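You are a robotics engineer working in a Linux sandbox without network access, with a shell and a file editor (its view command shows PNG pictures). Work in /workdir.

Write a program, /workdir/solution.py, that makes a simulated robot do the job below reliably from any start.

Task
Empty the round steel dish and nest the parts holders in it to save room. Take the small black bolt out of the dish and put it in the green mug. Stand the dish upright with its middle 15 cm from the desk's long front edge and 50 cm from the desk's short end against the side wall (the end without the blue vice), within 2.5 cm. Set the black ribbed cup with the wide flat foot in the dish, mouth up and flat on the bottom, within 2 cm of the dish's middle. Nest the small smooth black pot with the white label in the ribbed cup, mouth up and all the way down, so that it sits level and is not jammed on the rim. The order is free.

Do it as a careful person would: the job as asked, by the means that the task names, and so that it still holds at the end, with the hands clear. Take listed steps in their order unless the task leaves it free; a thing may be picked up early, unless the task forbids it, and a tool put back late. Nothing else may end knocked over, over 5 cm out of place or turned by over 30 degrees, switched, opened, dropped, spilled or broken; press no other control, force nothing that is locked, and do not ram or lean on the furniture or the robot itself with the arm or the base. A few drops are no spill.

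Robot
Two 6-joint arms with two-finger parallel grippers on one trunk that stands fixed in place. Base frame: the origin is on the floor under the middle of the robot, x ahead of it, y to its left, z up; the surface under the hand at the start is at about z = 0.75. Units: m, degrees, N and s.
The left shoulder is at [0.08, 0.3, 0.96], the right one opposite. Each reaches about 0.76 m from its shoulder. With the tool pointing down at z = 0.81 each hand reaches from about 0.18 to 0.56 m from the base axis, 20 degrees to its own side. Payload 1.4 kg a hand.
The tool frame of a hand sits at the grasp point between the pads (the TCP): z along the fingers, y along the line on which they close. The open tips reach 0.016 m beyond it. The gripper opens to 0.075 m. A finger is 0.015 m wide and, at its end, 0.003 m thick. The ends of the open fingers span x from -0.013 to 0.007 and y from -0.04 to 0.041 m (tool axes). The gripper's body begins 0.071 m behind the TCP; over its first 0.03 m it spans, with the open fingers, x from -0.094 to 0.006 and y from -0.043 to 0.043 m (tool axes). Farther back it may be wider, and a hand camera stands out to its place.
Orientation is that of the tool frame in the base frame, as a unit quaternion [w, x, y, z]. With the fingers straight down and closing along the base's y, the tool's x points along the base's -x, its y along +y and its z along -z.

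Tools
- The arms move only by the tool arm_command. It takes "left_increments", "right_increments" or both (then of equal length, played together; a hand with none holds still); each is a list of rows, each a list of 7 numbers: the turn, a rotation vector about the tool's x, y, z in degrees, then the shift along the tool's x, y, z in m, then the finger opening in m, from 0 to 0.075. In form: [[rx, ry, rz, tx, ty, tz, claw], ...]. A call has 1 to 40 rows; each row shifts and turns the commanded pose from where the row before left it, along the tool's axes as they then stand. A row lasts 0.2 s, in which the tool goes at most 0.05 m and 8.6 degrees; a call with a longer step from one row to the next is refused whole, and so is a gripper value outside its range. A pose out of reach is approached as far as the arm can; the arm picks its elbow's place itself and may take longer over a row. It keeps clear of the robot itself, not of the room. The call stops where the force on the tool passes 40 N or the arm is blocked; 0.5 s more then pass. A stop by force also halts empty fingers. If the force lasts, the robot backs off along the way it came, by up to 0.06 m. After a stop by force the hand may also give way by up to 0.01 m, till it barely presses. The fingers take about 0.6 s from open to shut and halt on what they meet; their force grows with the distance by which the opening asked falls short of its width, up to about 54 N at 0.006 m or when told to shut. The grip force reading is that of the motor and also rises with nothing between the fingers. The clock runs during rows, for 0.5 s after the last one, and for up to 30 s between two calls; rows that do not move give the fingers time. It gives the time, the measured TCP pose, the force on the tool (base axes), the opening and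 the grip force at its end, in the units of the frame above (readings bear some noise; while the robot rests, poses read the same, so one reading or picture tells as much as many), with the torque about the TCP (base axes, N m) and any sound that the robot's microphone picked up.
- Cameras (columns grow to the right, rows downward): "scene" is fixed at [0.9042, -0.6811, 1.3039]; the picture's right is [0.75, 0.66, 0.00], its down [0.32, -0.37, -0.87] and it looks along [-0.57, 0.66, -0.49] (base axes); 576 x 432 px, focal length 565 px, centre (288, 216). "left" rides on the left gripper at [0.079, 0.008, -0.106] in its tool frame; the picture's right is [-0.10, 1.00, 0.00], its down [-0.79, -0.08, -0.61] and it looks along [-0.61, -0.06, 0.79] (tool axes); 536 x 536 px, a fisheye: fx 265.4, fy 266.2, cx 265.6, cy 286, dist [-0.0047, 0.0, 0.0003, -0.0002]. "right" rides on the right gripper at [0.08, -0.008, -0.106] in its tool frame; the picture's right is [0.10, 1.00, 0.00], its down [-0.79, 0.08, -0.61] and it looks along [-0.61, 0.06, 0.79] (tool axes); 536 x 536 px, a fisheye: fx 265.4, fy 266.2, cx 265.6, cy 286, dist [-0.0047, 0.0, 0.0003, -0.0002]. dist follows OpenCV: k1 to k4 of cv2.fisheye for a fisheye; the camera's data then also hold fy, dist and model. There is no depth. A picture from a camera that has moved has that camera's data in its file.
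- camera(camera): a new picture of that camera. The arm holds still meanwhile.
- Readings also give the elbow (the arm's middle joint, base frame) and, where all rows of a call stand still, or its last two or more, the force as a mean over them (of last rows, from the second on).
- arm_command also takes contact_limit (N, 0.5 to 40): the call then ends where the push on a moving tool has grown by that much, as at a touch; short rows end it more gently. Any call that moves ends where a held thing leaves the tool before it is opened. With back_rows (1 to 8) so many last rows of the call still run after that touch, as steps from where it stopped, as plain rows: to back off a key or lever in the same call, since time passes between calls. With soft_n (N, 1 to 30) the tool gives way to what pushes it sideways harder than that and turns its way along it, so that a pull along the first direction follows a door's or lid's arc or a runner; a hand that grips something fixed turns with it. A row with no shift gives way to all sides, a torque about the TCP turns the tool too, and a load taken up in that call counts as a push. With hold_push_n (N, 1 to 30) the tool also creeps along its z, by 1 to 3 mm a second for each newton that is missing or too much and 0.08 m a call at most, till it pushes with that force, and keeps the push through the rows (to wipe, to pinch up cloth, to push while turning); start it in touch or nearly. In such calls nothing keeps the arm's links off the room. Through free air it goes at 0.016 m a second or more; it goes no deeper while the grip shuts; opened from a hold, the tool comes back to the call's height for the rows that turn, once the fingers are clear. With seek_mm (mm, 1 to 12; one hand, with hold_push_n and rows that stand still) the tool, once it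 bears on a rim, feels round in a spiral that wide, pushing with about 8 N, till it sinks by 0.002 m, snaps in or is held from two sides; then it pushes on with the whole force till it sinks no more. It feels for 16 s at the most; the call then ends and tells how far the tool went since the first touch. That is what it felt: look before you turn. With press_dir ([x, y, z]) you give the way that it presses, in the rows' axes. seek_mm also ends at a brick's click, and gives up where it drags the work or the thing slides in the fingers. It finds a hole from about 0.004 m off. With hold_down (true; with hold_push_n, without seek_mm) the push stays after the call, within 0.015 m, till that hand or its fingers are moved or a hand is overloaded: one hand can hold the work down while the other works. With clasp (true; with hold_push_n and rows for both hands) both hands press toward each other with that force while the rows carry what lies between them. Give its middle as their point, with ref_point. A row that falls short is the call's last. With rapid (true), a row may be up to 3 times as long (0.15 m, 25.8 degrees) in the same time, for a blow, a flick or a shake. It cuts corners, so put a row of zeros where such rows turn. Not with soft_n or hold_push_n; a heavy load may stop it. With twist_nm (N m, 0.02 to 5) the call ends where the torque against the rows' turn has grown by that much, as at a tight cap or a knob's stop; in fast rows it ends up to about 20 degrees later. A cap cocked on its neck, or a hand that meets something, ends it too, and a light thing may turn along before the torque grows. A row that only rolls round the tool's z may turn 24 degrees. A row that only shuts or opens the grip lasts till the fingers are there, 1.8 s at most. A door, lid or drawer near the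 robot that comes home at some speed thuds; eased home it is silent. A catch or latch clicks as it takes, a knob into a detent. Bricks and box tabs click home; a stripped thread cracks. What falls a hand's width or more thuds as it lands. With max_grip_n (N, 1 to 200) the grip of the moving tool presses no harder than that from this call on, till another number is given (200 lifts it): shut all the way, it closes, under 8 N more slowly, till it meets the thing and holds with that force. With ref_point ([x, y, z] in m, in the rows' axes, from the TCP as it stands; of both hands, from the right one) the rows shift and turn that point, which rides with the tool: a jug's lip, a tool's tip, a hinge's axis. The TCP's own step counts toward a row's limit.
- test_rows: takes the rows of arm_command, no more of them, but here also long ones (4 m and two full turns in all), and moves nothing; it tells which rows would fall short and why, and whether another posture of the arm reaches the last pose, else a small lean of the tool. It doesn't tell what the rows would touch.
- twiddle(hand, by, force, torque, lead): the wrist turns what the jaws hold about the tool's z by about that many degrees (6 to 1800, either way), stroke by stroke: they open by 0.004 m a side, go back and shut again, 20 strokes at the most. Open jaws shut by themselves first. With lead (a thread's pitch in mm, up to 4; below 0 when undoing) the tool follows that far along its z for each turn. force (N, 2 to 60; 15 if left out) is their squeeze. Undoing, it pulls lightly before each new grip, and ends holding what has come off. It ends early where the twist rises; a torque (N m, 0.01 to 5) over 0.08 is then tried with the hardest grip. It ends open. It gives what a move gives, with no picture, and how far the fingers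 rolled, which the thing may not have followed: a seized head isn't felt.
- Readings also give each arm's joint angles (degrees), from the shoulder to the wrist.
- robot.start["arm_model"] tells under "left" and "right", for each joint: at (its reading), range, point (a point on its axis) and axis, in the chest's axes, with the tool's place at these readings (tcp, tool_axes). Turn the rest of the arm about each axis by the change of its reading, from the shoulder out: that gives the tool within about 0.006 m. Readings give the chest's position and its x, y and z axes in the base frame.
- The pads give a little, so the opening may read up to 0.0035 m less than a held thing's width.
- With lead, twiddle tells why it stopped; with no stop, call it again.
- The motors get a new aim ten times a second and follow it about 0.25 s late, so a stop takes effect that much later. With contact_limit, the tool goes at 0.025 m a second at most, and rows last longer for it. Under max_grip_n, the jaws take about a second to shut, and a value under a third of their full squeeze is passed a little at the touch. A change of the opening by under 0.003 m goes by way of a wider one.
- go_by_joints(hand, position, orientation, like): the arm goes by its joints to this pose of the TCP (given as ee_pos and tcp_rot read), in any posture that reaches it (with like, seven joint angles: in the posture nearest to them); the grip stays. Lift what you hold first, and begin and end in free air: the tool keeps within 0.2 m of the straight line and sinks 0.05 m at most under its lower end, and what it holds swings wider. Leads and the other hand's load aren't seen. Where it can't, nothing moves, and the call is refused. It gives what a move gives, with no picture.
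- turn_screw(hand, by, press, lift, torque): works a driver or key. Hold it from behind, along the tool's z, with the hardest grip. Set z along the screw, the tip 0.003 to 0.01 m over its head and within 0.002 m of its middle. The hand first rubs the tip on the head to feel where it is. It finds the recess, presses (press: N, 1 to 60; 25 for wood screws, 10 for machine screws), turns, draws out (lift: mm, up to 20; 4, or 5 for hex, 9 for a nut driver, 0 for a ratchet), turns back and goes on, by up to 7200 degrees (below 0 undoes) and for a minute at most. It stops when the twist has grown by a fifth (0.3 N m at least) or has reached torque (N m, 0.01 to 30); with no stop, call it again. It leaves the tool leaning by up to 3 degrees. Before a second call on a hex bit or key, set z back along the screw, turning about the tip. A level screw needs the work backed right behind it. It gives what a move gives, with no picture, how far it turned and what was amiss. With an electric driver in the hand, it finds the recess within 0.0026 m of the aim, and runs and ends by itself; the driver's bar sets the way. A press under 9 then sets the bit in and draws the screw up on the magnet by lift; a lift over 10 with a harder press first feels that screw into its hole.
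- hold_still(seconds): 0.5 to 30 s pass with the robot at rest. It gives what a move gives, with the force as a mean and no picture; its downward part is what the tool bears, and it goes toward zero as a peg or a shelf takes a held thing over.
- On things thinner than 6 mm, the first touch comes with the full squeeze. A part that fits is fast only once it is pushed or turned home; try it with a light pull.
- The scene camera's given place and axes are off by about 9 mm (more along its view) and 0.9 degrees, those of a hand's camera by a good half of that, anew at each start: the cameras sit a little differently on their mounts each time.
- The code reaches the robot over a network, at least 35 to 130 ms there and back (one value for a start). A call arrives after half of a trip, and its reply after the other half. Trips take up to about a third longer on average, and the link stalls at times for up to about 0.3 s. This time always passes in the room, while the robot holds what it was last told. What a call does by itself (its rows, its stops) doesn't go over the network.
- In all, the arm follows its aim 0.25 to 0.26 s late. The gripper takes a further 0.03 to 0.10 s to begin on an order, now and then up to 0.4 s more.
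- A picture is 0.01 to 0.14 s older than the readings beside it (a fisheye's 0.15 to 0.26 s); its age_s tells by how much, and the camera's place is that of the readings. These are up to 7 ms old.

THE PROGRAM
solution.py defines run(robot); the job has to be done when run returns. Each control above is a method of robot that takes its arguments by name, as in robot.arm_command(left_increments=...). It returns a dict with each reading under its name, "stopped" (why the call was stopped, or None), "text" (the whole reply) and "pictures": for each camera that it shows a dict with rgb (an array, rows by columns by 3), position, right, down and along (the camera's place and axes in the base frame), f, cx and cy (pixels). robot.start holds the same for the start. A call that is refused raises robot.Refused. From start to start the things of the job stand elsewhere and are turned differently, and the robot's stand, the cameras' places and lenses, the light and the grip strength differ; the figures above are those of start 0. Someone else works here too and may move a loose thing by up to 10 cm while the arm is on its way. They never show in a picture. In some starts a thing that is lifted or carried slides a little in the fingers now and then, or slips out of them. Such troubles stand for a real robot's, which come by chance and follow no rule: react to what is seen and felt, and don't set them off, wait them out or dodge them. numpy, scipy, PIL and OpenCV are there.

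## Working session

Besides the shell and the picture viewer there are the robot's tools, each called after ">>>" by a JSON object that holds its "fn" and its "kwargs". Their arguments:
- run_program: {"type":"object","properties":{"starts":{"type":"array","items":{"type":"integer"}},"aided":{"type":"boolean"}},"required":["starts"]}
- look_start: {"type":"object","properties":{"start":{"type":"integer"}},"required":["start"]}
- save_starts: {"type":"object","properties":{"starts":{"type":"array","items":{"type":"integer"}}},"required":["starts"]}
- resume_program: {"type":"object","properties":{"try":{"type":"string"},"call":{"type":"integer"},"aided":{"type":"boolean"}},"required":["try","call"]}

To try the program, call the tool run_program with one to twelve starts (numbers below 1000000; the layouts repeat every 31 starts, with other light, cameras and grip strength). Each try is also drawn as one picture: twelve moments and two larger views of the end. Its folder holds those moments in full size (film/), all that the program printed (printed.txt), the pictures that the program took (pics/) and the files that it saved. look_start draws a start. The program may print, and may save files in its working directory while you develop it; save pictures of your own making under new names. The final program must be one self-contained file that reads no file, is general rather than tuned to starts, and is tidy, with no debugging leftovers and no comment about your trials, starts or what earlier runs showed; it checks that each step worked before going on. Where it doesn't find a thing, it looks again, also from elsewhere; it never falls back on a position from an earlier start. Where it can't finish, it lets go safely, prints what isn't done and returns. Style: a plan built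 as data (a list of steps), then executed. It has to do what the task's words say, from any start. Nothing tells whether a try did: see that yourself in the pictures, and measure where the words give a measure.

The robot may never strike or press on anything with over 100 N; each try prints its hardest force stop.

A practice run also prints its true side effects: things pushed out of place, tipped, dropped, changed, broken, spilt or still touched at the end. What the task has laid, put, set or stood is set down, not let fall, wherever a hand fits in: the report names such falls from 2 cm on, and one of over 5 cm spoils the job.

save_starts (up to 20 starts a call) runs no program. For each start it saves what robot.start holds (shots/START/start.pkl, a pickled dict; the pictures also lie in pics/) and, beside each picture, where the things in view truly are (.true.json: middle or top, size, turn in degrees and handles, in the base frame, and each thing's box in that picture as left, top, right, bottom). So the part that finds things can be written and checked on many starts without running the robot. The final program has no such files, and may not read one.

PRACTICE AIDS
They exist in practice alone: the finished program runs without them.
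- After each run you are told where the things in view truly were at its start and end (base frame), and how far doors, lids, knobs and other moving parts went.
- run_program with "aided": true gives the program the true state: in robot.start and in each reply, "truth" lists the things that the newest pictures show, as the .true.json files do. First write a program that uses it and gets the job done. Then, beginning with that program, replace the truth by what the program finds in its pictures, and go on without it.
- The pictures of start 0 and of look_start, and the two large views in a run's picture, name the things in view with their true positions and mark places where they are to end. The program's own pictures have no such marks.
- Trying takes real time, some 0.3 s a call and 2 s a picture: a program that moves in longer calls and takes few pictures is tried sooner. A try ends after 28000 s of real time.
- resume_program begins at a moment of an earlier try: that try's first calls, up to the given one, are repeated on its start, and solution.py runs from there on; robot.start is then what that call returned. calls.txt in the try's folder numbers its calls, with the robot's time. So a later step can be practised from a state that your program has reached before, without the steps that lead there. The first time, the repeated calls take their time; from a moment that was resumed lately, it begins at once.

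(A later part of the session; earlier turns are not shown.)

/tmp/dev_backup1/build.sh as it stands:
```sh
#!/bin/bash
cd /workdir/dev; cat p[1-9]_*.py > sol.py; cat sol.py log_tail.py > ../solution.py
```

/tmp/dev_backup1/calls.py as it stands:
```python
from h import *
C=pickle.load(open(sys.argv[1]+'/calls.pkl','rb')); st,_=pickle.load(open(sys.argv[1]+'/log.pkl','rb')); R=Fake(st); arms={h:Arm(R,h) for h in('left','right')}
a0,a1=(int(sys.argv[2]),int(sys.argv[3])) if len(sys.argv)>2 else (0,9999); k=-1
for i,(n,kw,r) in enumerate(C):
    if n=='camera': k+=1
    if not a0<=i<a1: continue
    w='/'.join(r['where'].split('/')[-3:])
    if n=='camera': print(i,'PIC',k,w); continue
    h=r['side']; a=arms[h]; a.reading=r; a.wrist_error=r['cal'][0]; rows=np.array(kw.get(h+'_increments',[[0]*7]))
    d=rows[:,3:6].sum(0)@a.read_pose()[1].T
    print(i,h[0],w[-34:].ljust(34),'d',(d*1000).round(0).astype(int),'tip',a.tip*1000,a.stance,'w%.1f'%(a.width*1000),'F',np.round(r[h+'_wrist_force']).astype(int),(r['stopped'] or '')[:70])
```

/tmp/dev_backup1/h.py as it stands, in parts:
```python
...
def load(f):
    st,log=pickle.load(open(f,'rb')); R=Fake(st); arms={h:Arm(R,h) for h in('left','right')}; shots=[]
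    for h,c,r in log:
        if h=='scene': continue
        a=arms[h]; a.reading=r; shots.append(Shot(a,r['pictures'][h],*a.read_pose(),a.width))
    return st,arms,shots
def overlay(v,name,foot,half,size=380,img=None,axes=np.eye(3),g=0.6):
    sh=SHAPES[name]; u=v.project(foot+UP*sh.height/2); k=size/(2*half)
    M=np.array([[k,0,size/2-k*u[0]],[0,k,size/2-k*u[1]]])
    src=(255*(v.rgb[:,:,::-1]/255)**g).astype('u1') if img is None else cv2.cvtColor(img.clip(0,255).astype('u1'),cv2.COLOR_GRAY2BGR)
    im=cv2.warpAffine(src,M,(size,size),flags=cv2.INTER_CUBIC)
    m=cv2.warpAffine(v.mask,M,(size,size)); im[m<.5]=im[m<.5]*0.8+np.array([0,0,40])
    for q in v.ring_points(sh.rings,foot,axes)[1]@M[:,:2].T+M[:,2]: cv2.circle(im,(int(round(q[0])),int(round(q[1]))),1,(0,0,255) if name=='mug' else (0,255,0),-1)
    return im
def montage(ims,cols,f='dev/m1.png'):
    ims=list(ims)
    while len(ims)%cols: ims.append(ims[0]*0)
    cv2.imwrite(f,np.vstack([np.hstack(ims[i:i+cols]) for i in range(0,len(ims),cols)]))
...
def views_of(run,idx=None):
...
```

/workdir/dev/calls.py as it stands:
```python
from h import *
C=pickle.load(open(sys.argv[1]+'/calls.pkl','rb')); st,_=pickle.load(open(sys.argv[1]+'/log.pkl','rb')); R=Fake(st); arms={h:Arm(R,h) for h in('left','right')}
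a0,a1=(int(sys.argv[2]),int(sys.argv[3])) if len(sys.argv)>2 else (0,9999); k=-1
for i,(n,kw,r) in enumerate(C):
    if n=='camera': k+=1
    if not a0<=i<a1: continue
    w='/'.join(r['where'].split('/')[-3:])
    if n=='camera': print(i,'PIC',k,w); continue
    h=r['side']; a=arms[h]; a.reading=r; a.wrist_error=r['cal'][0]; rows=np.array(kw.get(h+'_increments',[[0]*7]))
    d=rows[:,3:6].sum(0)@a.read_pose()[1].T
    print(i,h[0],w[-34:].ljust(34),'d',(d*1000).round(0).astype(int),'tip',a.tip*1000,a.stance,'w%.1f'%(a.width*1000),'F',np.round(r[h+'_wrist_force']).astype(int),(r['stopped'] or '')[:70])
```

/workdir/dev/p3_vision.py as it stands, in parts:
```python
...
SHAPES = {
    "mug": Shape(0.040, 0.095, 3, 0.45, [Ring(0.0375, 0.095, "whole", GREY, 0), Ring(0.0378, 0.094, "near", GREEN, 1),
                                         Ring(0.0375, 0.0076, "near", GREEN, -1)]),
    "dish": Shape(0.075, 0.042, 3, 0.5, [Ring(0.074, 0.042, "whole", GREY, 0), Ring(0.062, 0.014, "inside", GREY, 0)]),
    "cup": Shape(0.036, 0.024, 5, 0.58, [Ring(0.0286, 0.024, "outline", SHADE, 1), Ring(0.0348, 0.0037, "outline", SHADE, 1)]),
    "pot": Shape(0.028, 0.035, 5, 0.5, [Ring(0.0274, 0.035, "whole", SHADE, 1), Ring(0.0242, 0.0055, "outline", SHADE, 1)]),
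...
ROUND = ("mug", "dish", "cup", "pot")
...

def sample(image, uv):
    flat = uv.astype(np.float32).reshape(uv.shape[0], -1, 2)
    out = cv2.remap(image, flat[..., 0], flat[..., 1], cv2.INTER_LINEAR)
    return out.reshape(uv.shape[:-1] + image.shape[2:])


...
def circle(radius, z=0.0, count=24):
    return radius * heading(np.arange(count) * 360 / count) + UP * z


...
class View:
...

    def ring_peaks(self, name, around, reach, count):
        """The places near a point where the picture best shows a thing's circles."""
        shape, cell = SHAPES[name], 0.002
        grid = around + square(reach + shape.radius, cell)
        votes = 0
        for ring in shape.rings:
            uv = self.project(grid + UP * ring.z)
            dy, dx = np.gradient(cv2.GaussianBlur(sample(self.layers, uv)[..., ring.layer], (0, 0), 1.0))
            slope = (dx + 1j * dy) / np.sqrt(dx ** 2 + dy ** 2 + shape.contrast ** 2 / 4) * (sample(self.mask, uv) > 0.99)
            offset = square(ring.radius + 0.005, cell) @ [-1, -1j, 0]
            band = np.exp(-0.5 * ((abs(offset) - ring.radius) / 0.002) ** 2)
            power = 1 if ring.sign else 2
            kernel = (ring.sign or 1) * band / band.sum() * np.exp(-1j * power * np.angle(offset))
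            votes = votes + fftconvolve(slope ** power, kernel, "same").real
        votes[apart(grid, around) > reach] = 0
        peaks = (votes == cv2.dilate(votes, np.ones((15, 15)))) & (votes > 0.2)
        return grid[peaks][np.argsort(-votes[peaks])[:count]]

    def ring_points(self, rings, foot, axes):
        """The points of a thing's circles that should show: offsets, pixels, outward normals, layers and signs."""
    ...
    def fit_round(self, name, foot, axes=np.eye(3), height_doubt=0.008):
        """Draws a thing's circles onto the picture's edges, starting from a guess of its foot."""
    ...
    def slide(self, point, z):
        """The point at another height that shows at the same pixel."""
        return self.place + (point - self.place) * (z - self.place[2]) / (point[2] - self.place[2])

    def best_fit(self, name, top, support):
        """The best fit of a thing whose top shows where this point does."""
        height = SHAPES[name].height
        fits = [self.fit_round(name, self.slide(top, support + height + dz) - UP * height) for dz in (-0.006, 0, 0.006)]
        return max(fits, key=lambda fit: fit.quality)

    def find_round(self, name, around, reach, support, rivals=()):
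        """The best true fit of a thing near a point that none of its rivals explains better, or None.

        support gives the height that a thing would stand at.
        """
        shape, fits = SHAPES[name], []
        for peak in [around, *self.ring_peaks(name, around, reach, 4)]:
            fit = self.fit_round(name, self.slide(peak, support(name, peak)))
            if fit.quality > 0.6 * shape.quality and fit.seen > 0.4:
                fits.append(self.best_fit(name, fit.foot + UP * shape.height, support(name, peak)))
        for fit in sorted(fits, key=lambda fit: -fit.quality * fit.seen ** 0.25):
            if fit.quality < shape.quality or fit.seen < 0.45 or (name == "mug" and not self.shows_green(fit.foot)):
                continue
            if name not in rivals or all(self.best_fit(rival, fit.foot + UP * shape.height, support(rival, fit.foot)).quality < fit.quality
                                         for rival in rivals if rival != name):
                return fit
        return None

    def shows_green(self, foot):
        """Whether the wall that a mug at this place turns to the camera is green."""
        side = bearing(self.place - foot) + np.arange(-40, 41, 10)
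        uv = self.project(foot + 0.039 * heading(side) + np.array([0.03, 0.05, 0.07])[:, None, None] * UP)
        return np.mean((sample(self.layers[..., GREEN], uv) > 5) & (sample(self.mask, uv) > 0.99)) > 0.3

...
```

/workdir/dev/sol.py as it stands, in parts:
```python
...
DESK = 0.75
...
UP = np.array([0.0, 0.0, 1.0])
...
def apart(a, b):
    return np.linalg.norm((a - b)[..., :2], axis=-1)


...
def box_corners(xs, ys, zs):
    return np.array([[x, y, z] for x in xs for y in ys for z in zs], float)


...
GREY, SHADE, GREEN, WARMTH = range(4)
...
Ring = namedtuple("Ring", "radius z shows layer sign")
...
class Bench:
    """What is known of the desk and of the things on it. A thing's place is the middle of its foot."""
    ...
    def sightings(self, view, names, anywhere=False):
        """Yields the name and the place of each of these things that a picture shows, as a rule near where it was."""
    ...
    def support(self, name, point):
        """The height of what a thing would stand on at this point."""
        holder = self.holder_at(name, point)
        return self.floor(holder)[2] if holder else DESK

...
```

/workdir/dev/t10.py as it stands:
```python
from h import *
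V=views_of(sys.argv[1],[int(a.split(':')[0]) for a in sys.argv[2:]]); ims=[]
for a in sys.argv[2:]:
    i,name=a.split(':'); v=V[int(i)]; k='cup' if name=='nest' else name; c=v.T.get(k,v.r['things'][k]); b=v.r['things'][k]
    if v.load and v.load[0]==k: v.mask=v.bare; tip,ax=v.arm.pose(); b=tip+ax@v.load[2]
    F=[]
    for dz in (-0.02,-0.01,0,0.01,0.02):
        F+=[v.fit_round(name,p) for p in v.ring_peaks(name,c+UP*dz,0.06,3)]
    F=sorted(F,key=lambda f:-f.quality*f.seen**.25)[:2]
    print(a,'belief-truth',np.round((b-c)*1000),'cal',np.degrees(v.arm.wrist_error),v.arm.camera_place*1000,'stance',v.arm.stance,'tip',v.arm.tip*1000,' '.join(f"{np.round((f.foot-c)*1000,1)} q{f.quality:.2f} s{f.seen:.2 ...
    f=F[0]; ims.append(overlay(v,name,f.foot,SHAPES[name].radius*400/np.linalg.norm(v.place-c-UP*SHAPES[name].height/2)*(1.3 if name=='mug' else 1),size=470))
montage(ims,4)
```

```bash
cd /workdir && python3 dev/calls.py runs/012_start5 136 178; python3 dev/calls.py runs/012_start5 210 225
```

```text
136 l take/approach/creep                d [  1  -2 -10] tip [612.5 328.6 814. ] [ 0.2 29.5  0.2] w75.0 F [0 1 2] 
137 l take/approach/creep                d [  1  -1 -10] tip [613.  328.1 805.1] [ 0.2 30.2  0.2] w75.0 F [0 1 2] 
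138 l take/approach/creep                d [ 0  0 -3] tip [613.6 327.5 801.9] [ 0.2 30.2  0.2] w75.0 F [0 0 2] 
139 PIC 18 approach/sight/look
140 l play/take/creep                    d [  0  -3 -10] tip [612.6 324.5 791.4] [ 0.1 29.5  0.1] w75.0 F [-4  0  2] 
141 l play/take/creep                    d [  1   0 -10] tip [614.5 323.8 781.3] [-0.1 30.4  0. ] w75.0 F [-4  0  1] 
142 l play/take/creep                    d [ -1   0 -10] tip [611.5 323.9 769.7] [-0.1 29.3  0. ] w75.0 F [1 1 2] 
143 l play/take/creep                    d [ 2  0 -5] tip [614.6 323.7 766.7] [-0.1 30.1  0. ] w75.0 F [-1  1  2] 
144 l play/take/creep                    d [-1  1 -2] tip [611.4 324.8 760.5] [ 0.3 30.   0.3] w75.0 F [0 0 1] 
145 l play/take/grip                     d [0 0 0] tip [613.  324.8 762.8] [ 0.2 30.2  0.3] w64.0 F [-1 -1  0] 
146 l play/take/creep                    d [ 0  0 10] tip [609.9 324.8 762.7] [ 0.3 29.5  0.2] w64.0 F [-2  1 -1] 
147 l play/take/creep                    d [ 3  0 10] tip [608.5 324.7 767.3] [ 0.1 28.6  0.3] w64.0 F [-4  0 -2] 
148 l play/take/creep                    d [ 4  0 10] tip [613.6 324.5 776.1] [ 0.1 30.   0.2] w64.1 F [ 6  1 -2] 
149 l play/take/creep                    d [-1  0  6] tip [611.8 324.5 779.1] [-0.1 29.7  0.1] w64.1 F [-1  1 -3] 
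150 l play/take/creep                    d [1 0 3] tip [614.4 325.  785.5] [ 0.  30.5  0. ] w58.3 F [ 3  1 -1] 
151 PIC 19 play/take/look
152 l approach/travel/creep              d [ 0  0 20] tip [611.4 325.4 801.1] [ 0.  30.1 -0. ] w58.3 F [ 0  0 -2] 
153 l approach/travel/creep              d [3 0 5] tip [617.2 325.3 811. ] [ 0.  30.7  0. ] w58.3 F [ 0  0 -2] 
154 l set_down/approach/travel           d [-176 -238    2] tip [517.1  47.2 813.2] [-30.1  29.7   0.5] w58.3 F [-2  0 -1] 
155 PIC 20 approach/sight/look
156 PIC 21 approach/sight/look
157 l recover/let_go/creep               d [ 0  0 10] tip [514.   49.  819.8] [-30.1  29.3   0.5] w58.3 F [ 1 -1 -3] 
158 l recover/let_go/creep               d [ 3 -2 10] tip [517.3  47.8 829.1] [-30.1  29.9   0.6] w58.3 F [ 0  0 -2] 
159 l recover/let_go/creep               d [ 0 -1 10] tip [518.4  47.3 839.3] [-29.8  29.8   0.7] w58.3 F [-4  3 -2] 
160 l recover/let_go/creep               d [-1  0  5] tip [516.6  47.8 844. ] [-29.8  29.5   0.6] w57.9 F [ 0  0 -3] 
161 l play/set_down/travel               d [-23 275 -62] tip [573.7 314.2 804.7] [-0.3 31.8 -0. ] w58.3 F [0 0 3] 
162 l set_down/travel/settle             d [ -8   3 -23] tip [565.4 317.3 779.4] [ 0.1 29.9 -0.1] w58.3 F [0 0 2] 
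163 l set_down/touch_down/creep          d [  1   0 -10] tip [565.5 317.1 768.7] [ 0.1 29.7 -0.1] w58.3 F [-1  0  3] 
164 l set_down/touch_down/creep          d [ 1  0 -5] tip [566.3 317.1 768.2] [ 0.2 29.8 -0. ] w58.3 F [3 1 5] 
165 l set_down/touch_down/creep          d [ 0  0 -5] tip [566.9 317.5 767.3] [ 0.2 30.1 -0.1] w57.9 F [2 0 8] 
166 l set_down/touch_down/creep          d [-1  0 -5] tip [567.7 316.4 767.3] [-0.2 30.4  0.1] w57.9 F [-1  0  8] 
167 l set_down/touch_down/creep          d [ 2 -2 11] tip [568.4 315.  768.4] [ 0.  30.5 -0. ] w57.9 F [-2  0  4] 
168 l set_down/release/grip              d [0 0 0] tip [569.5 316.3 767.3] [-0.1 30.8  0.3] w74.9 F [0 0 2] 
169 l set_down/release/creep             d [ 0  0 10] tip [564.  316.9 766.5] [ 0.3 29.4  0.2] w74.9 F [-4  0 -2] 
170 l set_down/release/creep             d [ 5  0 10] tip [566.8 316.9 769.9] [ 0.3 29.6  0.2] w74.9 F [-2  0 -2] 
171 l set_down/release/creep             d [ 2 -1 10] tip [570.3 316.6 778.9] [ 0.1 30.6  0.3] w74.9 F [ 2  0 -2] 
172 l set_down/release/creep             d [-1  0 10] tip [569.4 317.  790.6] [ 0.2 30.4  0.1] w74.9 F [-4 -1 -2] 
173 l set_down/release/creep             d [ 0 -1  8] tip [569.6 315.5 796.1] [-0.1 30.4  0.1] w74.9 F [ 4  0 -2] 
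174 l set_down/release/creep             d [0 1 2] tip [569.8 316.7 798.9] [-0.1 30.6  0.1] w74.9 F [ 1 -1 -3] 
175 l set_down/release/creep             d [ 0  0 20] tip [569.8 316.3 820. ] [ 0.  30.8  0.1] w74.9 F [ 2  0 -1] 
176 l set_down/release/creep             d [0 0 8] tip [568.2 316.3 827. ] [-0.1 30.2  0.1] w74.9 F [-2 -1 -3] 
177 PIC 22 set_down/sight/look
210 l take/approach/creep                d [  0   1 -10] tip [571.1 317.3 802.5] [ 0.1 24.8  0. ] w74.9 F [-6  0  2] 
211 PIC 31 approach/sight/look
212 l play/take/creep                    d [  0   1 -10] tip [572.7 318.8 793.4] [ 0.1 25.1  0.2] w74.9 F [1 0 1] 
213 l play/take/creep                    d [ -1  -1 -10] tip [572.  318.4 783.1] [ 0.  25.1  0.1] w74.9 F [1 0 3] 
214 l play/take/creep                    d [ -1   0 -10] tip [570.2 318.5 772.4] [ 0.  24.5  0. ] w74.9 F [1 1 2] 
215 l play/take/creep                    d [  1  -1 -10] tip [572.1 318.8 762.8] [ 0.1 25.3  0.4] w74.9 F [1 1 2] 
216 l play/take/grip                     d [0 0 0] tip [572.2 319.2 762.8] [ 0.2 25.4  0.5] w57.4 F [-3  1  2] 
217 l play/take/creep                    d [ 0  0 10] tip [566.9 319.3 763.7] [-0.3 23.8  0.4] w57.4 F [-4  0 -1] 
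218 l play/take/creep                    d [ 5  0 10] tip [567.1 318.6 764.8] [-0.2 24.   0.1] w57.4 F [ 6  1 -3] 
219 l play/take/creep                    d [ 5  1 10] tip [574.  319.2 774.9] [ 0.  25.   0.1] w57.4 F [ 7  0 -2] 
220 l play/take/creep                    d [-2  0  7] tip [574.9 319.4 781.8] [ 0.  25.5  0.1] w57.4 F [ 3  0 -3] 
221 PIC 32 play/take/look
222 l set_down/approach/travel           d [-130 -247   33] tip [517.3  50.  827.3] [-29.5  25.7   0.4] w57.4 F [-5  4  1] 
223 l approach/travel/settle             d [ -1  -1 -11] tip [518.1  49.1 820.7] [-29.7  25.5   0.3] w57.4 F [-2  1  1] 
224 PIC 33 approach/sight/look
```

```bash
cd /workdir && cat > dev/t11.py <<'EOF'
# votes maps for one picture
from h import *
import scipy.signal
run,i,name=sys.argv[1],int(sys.argv[2]),sys.argv[3]
v=views_of(run,[i])[i]; c=v.T[name]
t=time.time(); 
for _ in range(20): v.fit_round(name,c)
print('fit ms',(time.time()-t)*50)
t=time.time(); v.ring_peaks(name,c,0.13,4); print('peaks ms',(time.time()-t)*1000)
F=sorted([v.fit_round(name,c+d) for d in box_corners(*[np.arange(-.018,.019,.006)]*3)],key=lambda f:-f.quality)
print([(np.round((f.foot-c)*1000),round(f.quality,2)) for f in F[:40:4]])
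for dz in (-.012,-.006,0,.006,.012,.018):
    print(dz,[np.round((p-c)*1000) for p in v.ring_peaks(name,c+UP*dz,0.13,4)])
montage([overlay(v,name,F[0].foot,SHAPES[name].radius*330/np.linalg.norm(v.place-c-UP*SHAPES[name].height/2),size=900)],1)
EOF
python3 dev/t11.py runs/012_start5 33 dish
```

```text
fit ms 3.8614511489868164
peaks ms 16.78299903869629
[(array([  0., -15.,   9.]), np.float64(0.64)), (array([ -1., -13.,  10.]), np.float64(0.63)), (array([  0., -15.,  10.]), np.float64(0.62)), (array([ -2., -13.,   9.]), np.float64(0.61)), (array([ -2., -13.,   9.]), np.float64(0.58)), (array([-2., -8., 14.]), np.float64(0.45)), (array([-2., -7., 15.]), np.float64(0.44)), (array([  9., -12.,  -3.]), np.float64(0.4)), (array([  6., -13.,  -5.]), np.float64(0.39)), (array([ 12., -13., -12.]), np.float64(0.37))]
-0.012 [array([ -2., -12., -12.]), array([  2.,  32., -12.]), array([  4., -82., -12.]), array([116., -52., -12.])]
-0.006 [array([-4., -6., -6.]), array([  2., -74.,  -6.])]
0 [array([-4.,  0.,  0.]), array([  2., -70.,   0.]), array([ 22., 114.,   0.])]
0.006 [array([-10.,  -6.,   6.]), array([  2., -64.,   6.]), array([ 12., 120.,   6.])]
0.012 [array([-10.,  -2.,  12.]), array([10., 48., 12.]), array([  0., -58.,  12.]), array([100., -82.,  12.])]
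0.018 [array([-10.,   0.,  18.]), array([ 8., 48., 18.]), array([  2., -56.,  18.]), array([120., -48.,  18.])]
```

View /workdir/dev/m1.png

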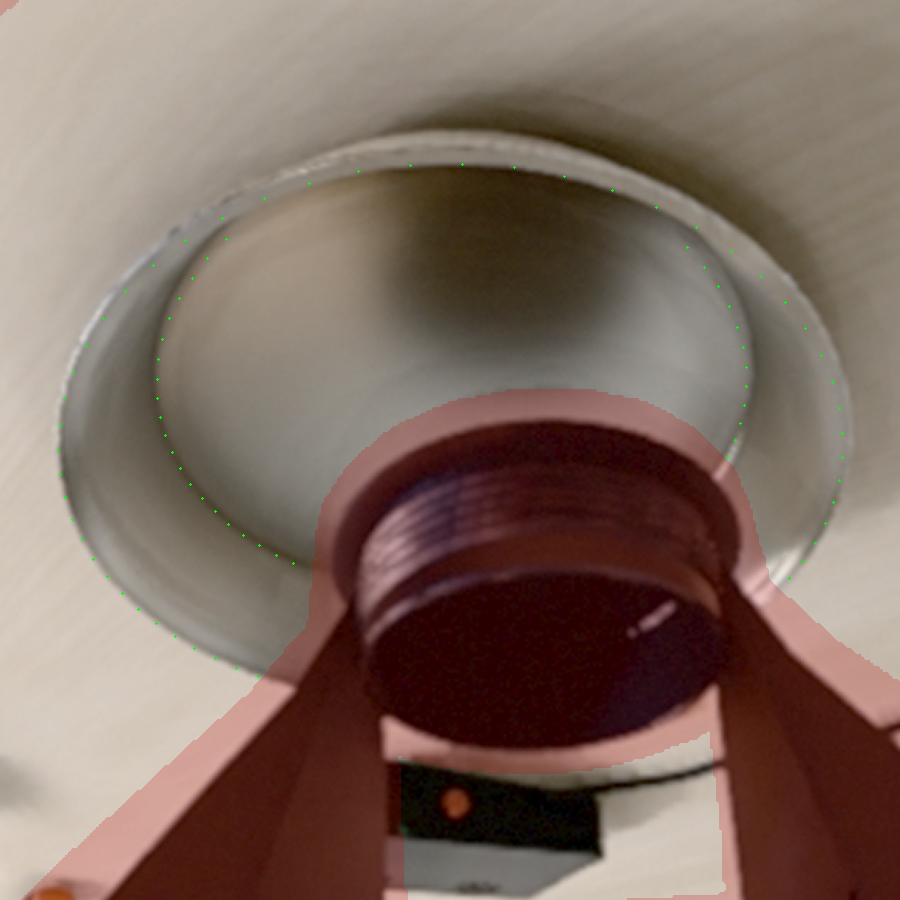

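```bash
cd /workdir && python3 - <<'EOF'
import re
s=open('dev/p3_vision.py').read()
s=s.replace('''    def ring_peaks(self, name, around, reach, count):
        """The places near a point where the picture best shows a thing's circles."""''','''    def ring_peaks(self, name, around, reach, count=6):
        """The places near a point where the picture best shows a thing's circles."""''')
s=s.replace("np.ones((15, 15)))) & (votes > 0.2)","np.ones((5, 5)))) & (votes > 0.2)")
s=s.replace('''        fits = [self.fit_round(name, self.slide(top, support + height + dz) - UP * height) for dz in (-0.006, 0, 0.006)]''',
'''        fits = [self.fit_round(name, self.slide(top, support + height + dz) - UP * height) for dz in np.linspace(-0.012, 0.012, 5)]''')
s=s.replace('''        shape, fits = SHAPES[name], []
        for peak in [around, *self.ring_peaks(name, around, reach, 4)]:
            fit = self.fit_round(name, self.slide(peak, support(name, peak)))
            if fit.quality > 0.6 * shape.quality and fit.seen > 0.4:
                fits.append(self.best_fit(name, fit.foot + UP * shape.height, support(name, peak)))
        for fit in sorted(fits, key=lambda fit: -fit.quality * fit.seen ** 0.25):
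            if fit.quality < shape.quality or fit.seen < 0.45 or (name == "mug" and not self.shows_green(fit.foot)):
                continue
''','''        shape, guesses = SHAPES[name], [around]
        # From close by, the arm's own error in height matters.
        for dz in (0, -0.01, 0.01) if self.place[2] < DESK + shape.height + 0.22 else (0,):
            peaks = self.ring_peaks(name, around + UP * (support(name, around) + dz - around[2]), reach)
            guesses += [self.slide(peak, support(name, peak) + dz) for peak in peaks]
        fits = []
        for fit in sorted((self.fit_round(name, guess) for guess in guesses), key=merit, reverse=True)[:5]:
            if fit.quality > 0.6 * shape.quality and fit.seen > 0.4:
                fits += [fit, self.best_fit(name, fit.foot + UP * shape.height, support(name, fit.foot))]
        for fit in sorted(fits, key=merit, reverse=True):
            if fit.quality < shape.quality or fit.seen < 0.45 or (name == "mug" and not self.shows_green(fit.foot)):
                continue
''')
s=s.replace('''def sample(image, uv):''','''def merit(fit):
    return fit.quality * min(fit.seen, 0.45) * fit.seen ** 0.25


def sample(image, uv):''')
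open('dev/p3_vision.py','w').write(s)
EOF
cp dev/sol.py /tmp/sol_old.py; dev/build.sh
cat > dev/t12.py <<'EOF'
# replays every look of some runs: which things are found, how far from the truth
from h import *
bad=0;tot=0;tt=0;n=0
for run in sys.argv[1:]:
    V=views_of(run); out=[]
    for i,v in V.items():
        if 'survey' in v.r['where'] or not v.T: continue
        b=Bench(); b.things=dict(v.r['things']); held=[v.load[0]] if v.load else []
        t=time.time(); got=dict(b.sightings(v,[k for k in ROUND if k not in held],anywhere='look_round' in v.r['where'])); tt+=time.time()-t; n+=1
        for k in ROUND:
            if k in held or k not in v.T: continue
            c=v.T[k]; d=np.linalg.norm(c-v.place); lim=(0.045 if k=='mug' else 0.02)+0.05*d
            if k in got:
                tot+=1
                if apart(got[k],c)>lim or abs(got[k][2]-c[2])>0.02: out.append(f"{i}:{k} WRONG {np.round((got[k]-c)*1000)} d{d:.2f}"); bad+=1
            elif apart(c,v.arm.tip)<0.075 and d<0.26: out.append(f"{i}:{k} missed")
        for k in got:
            if k not in v.T: out.append(f"{i}:{k} GHOST {np.round(got[k]*1000)}")
    print(run,'; '.join(out))
print(bad,tot,tt/n)
EOF
python3 dev/t12.py runs/011_* runs/012_*
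```

```text
runs/011_start0 14:mug missed
runs/011_start3 0:dish WRONG [-35.  48.  10.] d0.54; 1:dish WRONG [-38.  45.   0.] d0.60; 14:mug missed
runs/012_start11 7:cup WRONG [ 11.  45. -13.] d0.53; 13:mug missed
runs/012_start3 10:mug missed; 21:mug missed; 32:mug missed; 43:mug missed; 54:mug missed; 65:mug missed; 80:cup missed; 92:cup missed; 106:cup missed; 106:pot missed; 111:dish WRONG [-33. -38.   0.] d0.61
runs/012_start4 32:cup WRONG [ 34.   5. -14.] d0.18; 33:cup missed; 45:cup missed; 57:pot missed; 58:pot missed
runs/012_start5 13:mug missed; 35:cup WRONG [ -75. -111.  -12.] d0.19; 37:pot WRONG [  9.   0. -22.] d0.46; 38:pot WRONG [  8.  -3. -21.] d0.46; 43:cup WRONG [ -75. -110.  -15.] d0.20; 50:cup WRONG [ -76. -112.  -11.] d0.18; 63:cup WRONG [ -74. -111.  -11.] d0.19; 66:pot WRONG [ 13.  -1. -22.] d0.43
runs/012_start7 13:mug missed
runs/012_start9 
12 624 0.8510572236660775
```

```bash
cd /workdir && cat > dev/t13.py <<'EOF'
# shows whole pictures with all sightings drawn
from h import *
ims=[]
for a in sys.argv[1:]:
    run,i=a.split(':'); i=int(i); v=views_of('runs/'+run,[i])[i]
    b=Bench(); b.things=dict(v.r['things']); held=[v.load[0]] if v.load else []
    got=dict(b.sightings(v,[k for k in ROUND if k not in held],anywhere='look_round' in v.r['where']))
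    im=(255*(v.rgb[:,:,::-1]/255)**.6).astype('u1').copy(); im[v.mask<.5]=im[v.mask<.5]*0.8+np.array([0,0,40])
    for k,f in got.items():
        for q in v.ring_points(SHAPES[k].rings,f,np.eye(3))[1]: cv2.circle(im,tuple(int(round(x)) for x in q),1,{'mug':(255,0,0),'dish':(255,255,0),'cup':(0,255,0),'pot':(0,255,255)}[k],-1)
    print(a,v.r['where'][-30:],{k:(np.round((f-v.T.get(k,0))*1000).astype(int).tolist(),round(float(v.fit_round(k,f).quality),2)) for k,f in got.items()},v.tilt)
    cv2.putText(im,a,(5,20),0,.6,(0,255,255),2); ims.append(im)
montage(ims,3)
EOF
python3 dev/t13.py 012_start5:35 012_start5:43 012_start4:32 012_start4:33 012_start3:80 012_start3:106
```

```text
012_start5:35 hands/play/set_down/sight/look {'cup': ([-75, -111, -12], 0.2), 'pot': ([13, -19, -9], 0.43)} {'bolt': 3, 'mug': 0, 'dish': 0, 'strip': None, 'cup': 0, 'pot': 0}
012_start5:43 /play/take/approach/sight/look {'cup': ([-75, -110, -15], 0.21), 'pot': ([13, -18, -12], 0.34)} {'bolt': 3, 'mug': 0, 'dish': 0, 'strip': None, 'cup': 0, 'pot': 0}
012_start4:32 y/set_down/approach/sight/look {'dish': ([3, -2, -6], 0.62), 'cup': ([34, 5, -14], 0.76)} {'bolt': 3, 'mug': 0, 'dish': 0, 'cup': 0, 'pot': 1, 'box': 0}
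012_start4:33 bring/play/set_down/sight/look {'dish': ([7, -3, -7], 0.55), 'pot': ([4, -1, -7], 0.54)} {'bolt': 3, 'mug': 0, 'dish': 0, 'cup': 0, 'pot': 2, 'box': 0}
012_start3:80 bring/play/set_down/sight/look {'dish': ([4, 1, -6], 0.68)} {'bolt': 3, 'mug': 0, 'dish': 0, 'strip': None, 'cup': 12, 'pot': 0, 'box': 0}
012_start3:106 bring/play/set_down/sight/look {'dish': ([5, 0, 0], 0.71)} {'bolt': 3, 'mug': 0, 'dish': 0, 'strip': None, 'cup': 11, 'pot': 7, 'box': 0}
```

View /workdir/dev/m1.png

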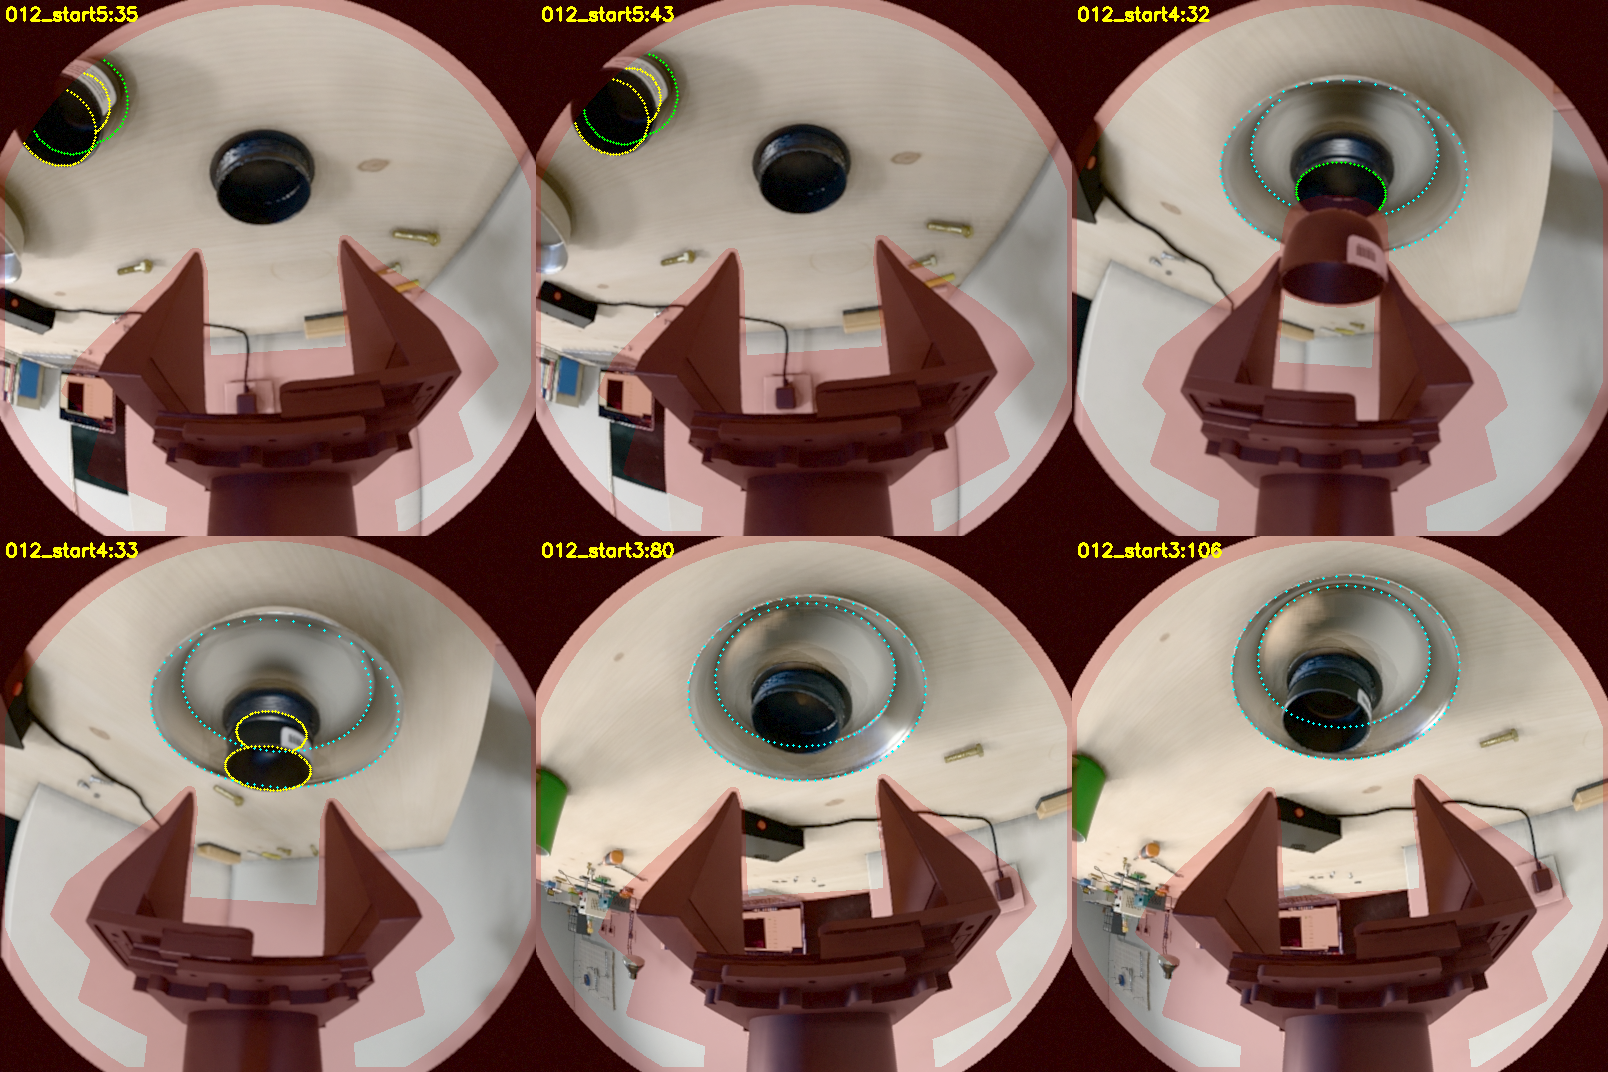

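```bash
cd /workdir && cat > dev/t14.py <<'EOF'
from h import *
rows=[]
for run in sys.argv[1:]:
    for i,v in views_of(run).items():
        if 'survey' in v.r['where'] or not v.T: continue
        held=[v.load[0]] if v.load else []
        for k in('cup','pot'):
            if k in held or k not in v.T: continue
            c=v.T[k]; d=np.linalg.norm(c-v.place)
            if d>0.3 or (v.tilt.get(k) or 0)>3: continue
            if 'cup' in v.T and 'pot' in v.T and apart(v.T['cup'],v.T['pot'])<0.02 and not held: continue
            F=[v.fit_round(k,p) for dz in(-.015,-.005,.005,.015) for p in v.ring_peaks(k,c+UP*dz,0.05)]
            F=[f for f in F if f.quality>0.45 and f.seen>0.45]; U=[]
            for f in sorted(F,key=merit,reverse=True):
                if all(apart(f.foot,u.foot)>0.008 for u in U): U.append(f)
            for f in U:
                p,uv,n,kinds,seen=v.ring_points(SHAPES[k].rings,f.foot,np.eye(3))
                px=265/np.linalg.norm(f.foot-v.place)*0.001
                out=sample(v.grey,uv+n*(2+2*px)); far=sample(v.grey,uv+n*(2+25*px))
                rows.append((run[5:],i,k,apart(f.foot,c)*1000,(f.foot-c)[2]*1000,f.quality,f.seen,np.median(out)/np.median(v.grey[v.mask>0])))
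for k in('cup','pot'):
    T=[r for r in rows if r[2]==k and r[3]<17]; Fa=[r for r in rows if r[2]==k and r[3]>=17]
    print(k,len(T),'true: q',np.percentile([r[5] for r in T],[0,5,25,50]).round(2).tolist(),'out',np.percentile([r[7] for r in T],[0,5,25,50]).round(2).tolist())
    for r in sorted(T,key=lambda r:r[7])[:6]+sorted(Fa,key=lambda r:-r[5])[:14]: print('  ',r[0],r[1],' '.join('%.2f'%x for x in r[3:]))
EOF
python3 dev/t14.py runs/011_* runs/012_*
```

```text
cup 55 true: q [0.45, 0.52, 0.71, 0.84] out [0.24, 0.34, 0.45, 0.65]
   011_start0 28 5.67 1.35 0.76 1.00 0.24
   011_start0 35 16.06 -2.14 0.53 0.80 0.29
   012_start9 21 9.04 2.35 0.72 1.00 0.33
   011_start0 35 3.65 2.85 0.53 0.75 0.34
   011_start0 33 3.28 2.61 0.69 0.58 0.36
   012_start11 21 5.07 -4.19 0.70 1.00 0.36
   012_start4 32 34.54 -14.21 0.78 0.49 0.21
   011_start0 36 32.82 -14.40 0.67 0.60 0.25
   012_start9 25 30.79 -6.41 0.65 0.45 0.10
   011_start0 33 47.37 3.70 0.54 0.49 0.23
   012_start9 21 31.13 -6.00 0.49 1.00 0.44
   012_start4 32 23.26 -8.75 0.49 0.53 0.27
   012_start11 24 20.14 -14.59 0.48 1.00 0.37
   012_start7 17 31.19 -13.69 0.48 1.00 0.79
   012_start5 30 32.21 -12.49 0.48 1.00 0.77
   012_start9 17 26.04 -14.95 0.46 1.00 0.72
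   011_start0 35 25.83 -6.42 0.46 0.84 0.25
   012_start5 45 32.64 -11.02 0.46 1.00 0.82
   011_start0 22 33.16 -17.23 0.45 1.00 0.72
   012_start4 25 17.11 -14.88 0.45 1.00 0.68
pot 46 true: q [0.46, 0.47, 0.51, 0.58] out [0.27, 0.58, 0.7, 0.74]
   012_start5 47 6.46 5.24 0.49 0.50 0.27
   012_start5 43 13.57 -3.60 0.46 0.71 0.31
   012_start5 60 7.68 12.81 0.48 0.48 0.57
   011_start0 34 3.33 0.40 0.67 1.00 0.59
   012_start11 18 0.30 -5.38 0.55 0.46 0.59
   012_start5 47 10.38 14.63 0.49 0.47 0.60
```

```bash
cd /workdir && cat > dev/t15.py <<'EOF'
from h import *
import sol
D=[]
for run in glob.glob('runs/01[12]_*'):
    for i,v in views_of(run).items():
        if 'survey' in v.r['where'] or not v.T: continue
        held=[v.load[0]] if v.load else []
        for k in('cup','pot'):
            if k not in v.T or (v.tilt.get(k) or 0)>3: continue
            c=v.T[k]
            if apart(c,v.arm.tip)>0.06 or np.linalg.norm(c-v.place)>.3: continue
            if 'cup' in v.T and 'pot' in v.T and apart(v.T['cup'],v.T['pot'])<0.02 and (not held or abs(v.T['cup'][2]-v.T['pot'][2])<.02): continue
            if k in held: v=copy(v); v.mask=v.bare
            D.append((run[5:],i,k,v,c))
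def test(k,rings):
    SHAPES[k]=SHAPES[k]._replace(rings=rings); T=[];Fa=[]
    for run,i,kk,v,c in D:
        if kk!=k: continue
        F=[v.fit_round(k,p) for dz in(-.015,-.005,.005,.015) for p in v.ring_peaks(k,c+UP*dz,0.05)]
        F=[f for f in F if f.seen>.45]
        t=max([f.quality for f in F if apart(f.foot,c)<0.016],default=0); fa=max([f.quality for f in F if apart(f.foot,c)>0.021],default=0)
        T.append((t,fa,run,i))
    print(k,[(r.radius,r.z,r.shows) for r in rings],'n',len(T),'true',np.percentile([t[0] for t in T],[0,10,50]).round(2).tolist(),'false',np.percentile([t[1] for t in T],[50,90,100]).round(2).tolist(),'worst margins',[(r[4:],i,round(float(t),2),round(float(f),2)) for t,f,r,i in sorted(T,key=lambda t:t[0]-t[1])[:4]])
R=SHAPES['cup'].rings
test('cup',R)
for r,z in((.0262,.024),(.0270,.024),(.0278,.024)): test('cup',R+[Ring(r,z,'near',SHADE,1)])
R=SHAPES['pot'].rings
test('pot',R)
test('pot',[R[0]._replace(shows='outline'),R[1]])
test('pot',[R[0]._replace(shows='outline'),R[1],Ring(.0262,.035,'near',SHADE,1)])
test('pot',[R[0]._replace(shows='outline'),R[1],Ring(.0268,.035,'near',SHADE,1)])
EOF
python3 dev/t15.py; python3 dev/t10.py runs/012_start9 23:pot 24:pot 25:pot 21:cup; cp dev/m1.png /tmp/a.png;  python3 dev/t10.py runs/011_start0 34:pot 35:pot 28:cup 36:cup; python3 -c "
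import cv2,numpy as np; cv2.imwrite('dev/m1.png',np.vstack([cv2.imread('/tmp/a.png'),cv2.imread('dev/m1.png')]))"
```

```text
cup [(0.0286, 0.024, 'outline'), (0.0348, 0.0037, 'outline')] n 62 true [0.53, 0.7, 0.89] false [0.42, 0.48, 0.78] worst margins [('start4', 32, 0.68, 0.78), ('start9', 25, 0.69, 0.65), ('start0', 36, 0.72, 0.67), ('start4', 27, 0.53, 0.35)]
cup [(0.0286, 0.024, 'outline'), (0.0348, 0.0037, 'outline'), (0.0262, 0.024, 'near')] n 62 true [0.38, 0.6, 0.78] false [0.32, 0.37, 0.6] worst margins [('start4', 32, 0.67, 0.6), ('start9', 25, 0.57, 0.45), ('start11', 25, 0.38, 0.24), ('start4', 27, 0.54, 0.36)]
cup [(0.0286, 0.024, 'outline'), (0.0348, 0.0037, 'outline'), (0.027, 0.024, 'near')] n 62 true [0.32, 0.67, 0.85] false [0.33, 0.38, 0.45] worst margins [('start11', 25, 0.32, 0.23), ('start4', 26, 0.56, 0.44), ('start4', 27, 0.52, 0.39), ('start9', 25, 0.62, 0.41)]
cup [(0.0286, 0.024, 'outline'), (0.0348, 0.0037, 'outline'), (0.0278, 0.024, 'near')] n 62 true [0.35, 0.67, 0.8] false [0.33, 0.36, 0.46] worst margins [('start4', 27, 0.52, 0.4), ('start11', 25, 0.35, 0.19), ('start4', 26, 0.54, 0.35), ('start0', 36, 0.72, 0.46)]
pot [(0.0274, 0.035, 'whole'), (0.0242, 0.0055, 'outline')] n 34 true [0.49, 0.54, 0.66] false [0.2, 0.3, 0.36] worst margins [('start0', 37, 0.49, 0.3), ('start0', 38, 0.6, 0.36), ('start4', 32, 0.52, 0.29), ('start0', 36, 0.52, 0.28)]
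pot [(0.0274, 0.035, 'outline'), (0.0242, 0.0055, 'outline')] n 34 true [0.49, 0.57, 0.69] false [0.19, 0.31, 0.41] worst margins [('start0', 37, 0.49, 0.32), ('start0', 38, 0.61, 0.41), ('start4', 32, 0.52, 0.31), ('start0', 36, 0.55, 0.31)]
pot [(0.0274, 0.035, 'outline'), (0.0242, 0.0055, 'outline'), (0.0262, 0.035, 'near')] n 34 true [0.5, 0.57, 0.68] false [0.18, 0.28, 0.3] worst margins [('start4', 32, 0.5, 0.28), ('start0', 37, 0.51, 0.28), ('start0', 36, 0.56, 0.28), ('start11', 25, 0.59, 0.26)]
pot [(0.0274, 0.035, 'outline'), (0.0242, 0.0055, 'outline'), (0.0268, 0.035, 'near')] n 34 true [0.51, 0.57, 0.68] false [0.19, 0.29, 0.3] worst margins [('start0', 37, 0.51, 0.29), ('start4', 32, 0.52, 0.28), ('start0', 36, 0.56, 0.27), ('start3', 105, 0.58, 0.28)]
23:pot belief-truth [ 3. -0. -0.] cal [ 2.6  1.3 -1.9] [ 80.4   5.6 -97.8] stance [-10.1  15.1  -0.2] tip [353.1 253.9 810.8] [ 2.7 -1.6 -0.8] q0.68 s1.00; [ 2.4 -1.6 -0.5] q0.67 s1.00;
24:pot belief-truth [ 3. -3.  1.] cal [ 2.6  1.3 -1.9] [ 80.4   5.6 -97.8] stance [-10.   15.2   0.1] tip [352.7 252.5 791.3] [ 2.3 -3.3  0.8] q0.67 s0.78; [ 2.1 -3.2  1. ] q0.66 s0.77;
25:pot belief-truth [  2. -10.   2.] cal [ 2.6  1.3 -1.9] [ 80.4   5.6 -97.8] stance [-30.   15.4  -0.1] tip [467.5 102.1 841.9] [  2.3 -10.3   1.9] q0.64 s0.79; [  2.1 -10.2   2.1] q0.64 s0.79;
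21:cup belief-truth [ -1. -13.   2.] cal [ 2.6  1.3 -1.9] [ 80.4   5.6 -97.8] stance [-20.2  14.8  -0.1] tip [460.4  97.2 832. ] [ 2.2 -8.6  2.7] q0.72 s1.00; [ 2.8 -8.9  1.9] q0.70 s1.00;
34:pot belief-truth [-1. -3.  2.] cal [1.5 0.3 3.8] [  81.5    7.4 -110.1] stance [-10.1  25.5   0. ] tip [471.9 240.7 776.3] [ 0.  -3.4  0.2] q0.67 s1.00; [-0.2 -3.4  0.3] q0.67 s1.00;
35:pot belief-truth [ 1. -3.  2.] cal [1.5 0.3 3.8] [  81.5    7.4 -110.1] stance [-10.2  25.7   0.2] tip [474.3 240.5 802.7] [-0.1 -3.2  0.9] q0.65 s0.82; [-0.3 -3.1  1. ] q0.65 s0.82;
28:cup belief-truth [-3. -5.  2.] cal [1.5 0.3 3.8] [  81.5    7.4 -110.1] stance [-20.   19.5   0.1] tip [525.   95.  768.7] [-2.6 -5.   1.4] q0.76 s1.00; [-2.5 -5.1  1.3] q0.76 s1.00;
36:cup belief-truth [-2. -5.  4.] cal [1.5 0.3 3.8] [  81.5    7.4 -110.1] stance [-20.   25.    0.3] tip [532.4  92.9 861.2] [ 0.3 -5.5  1.3] q0.73 s0.73; [-0.4 -5.2  2.3] q0.71 s0.73;
```

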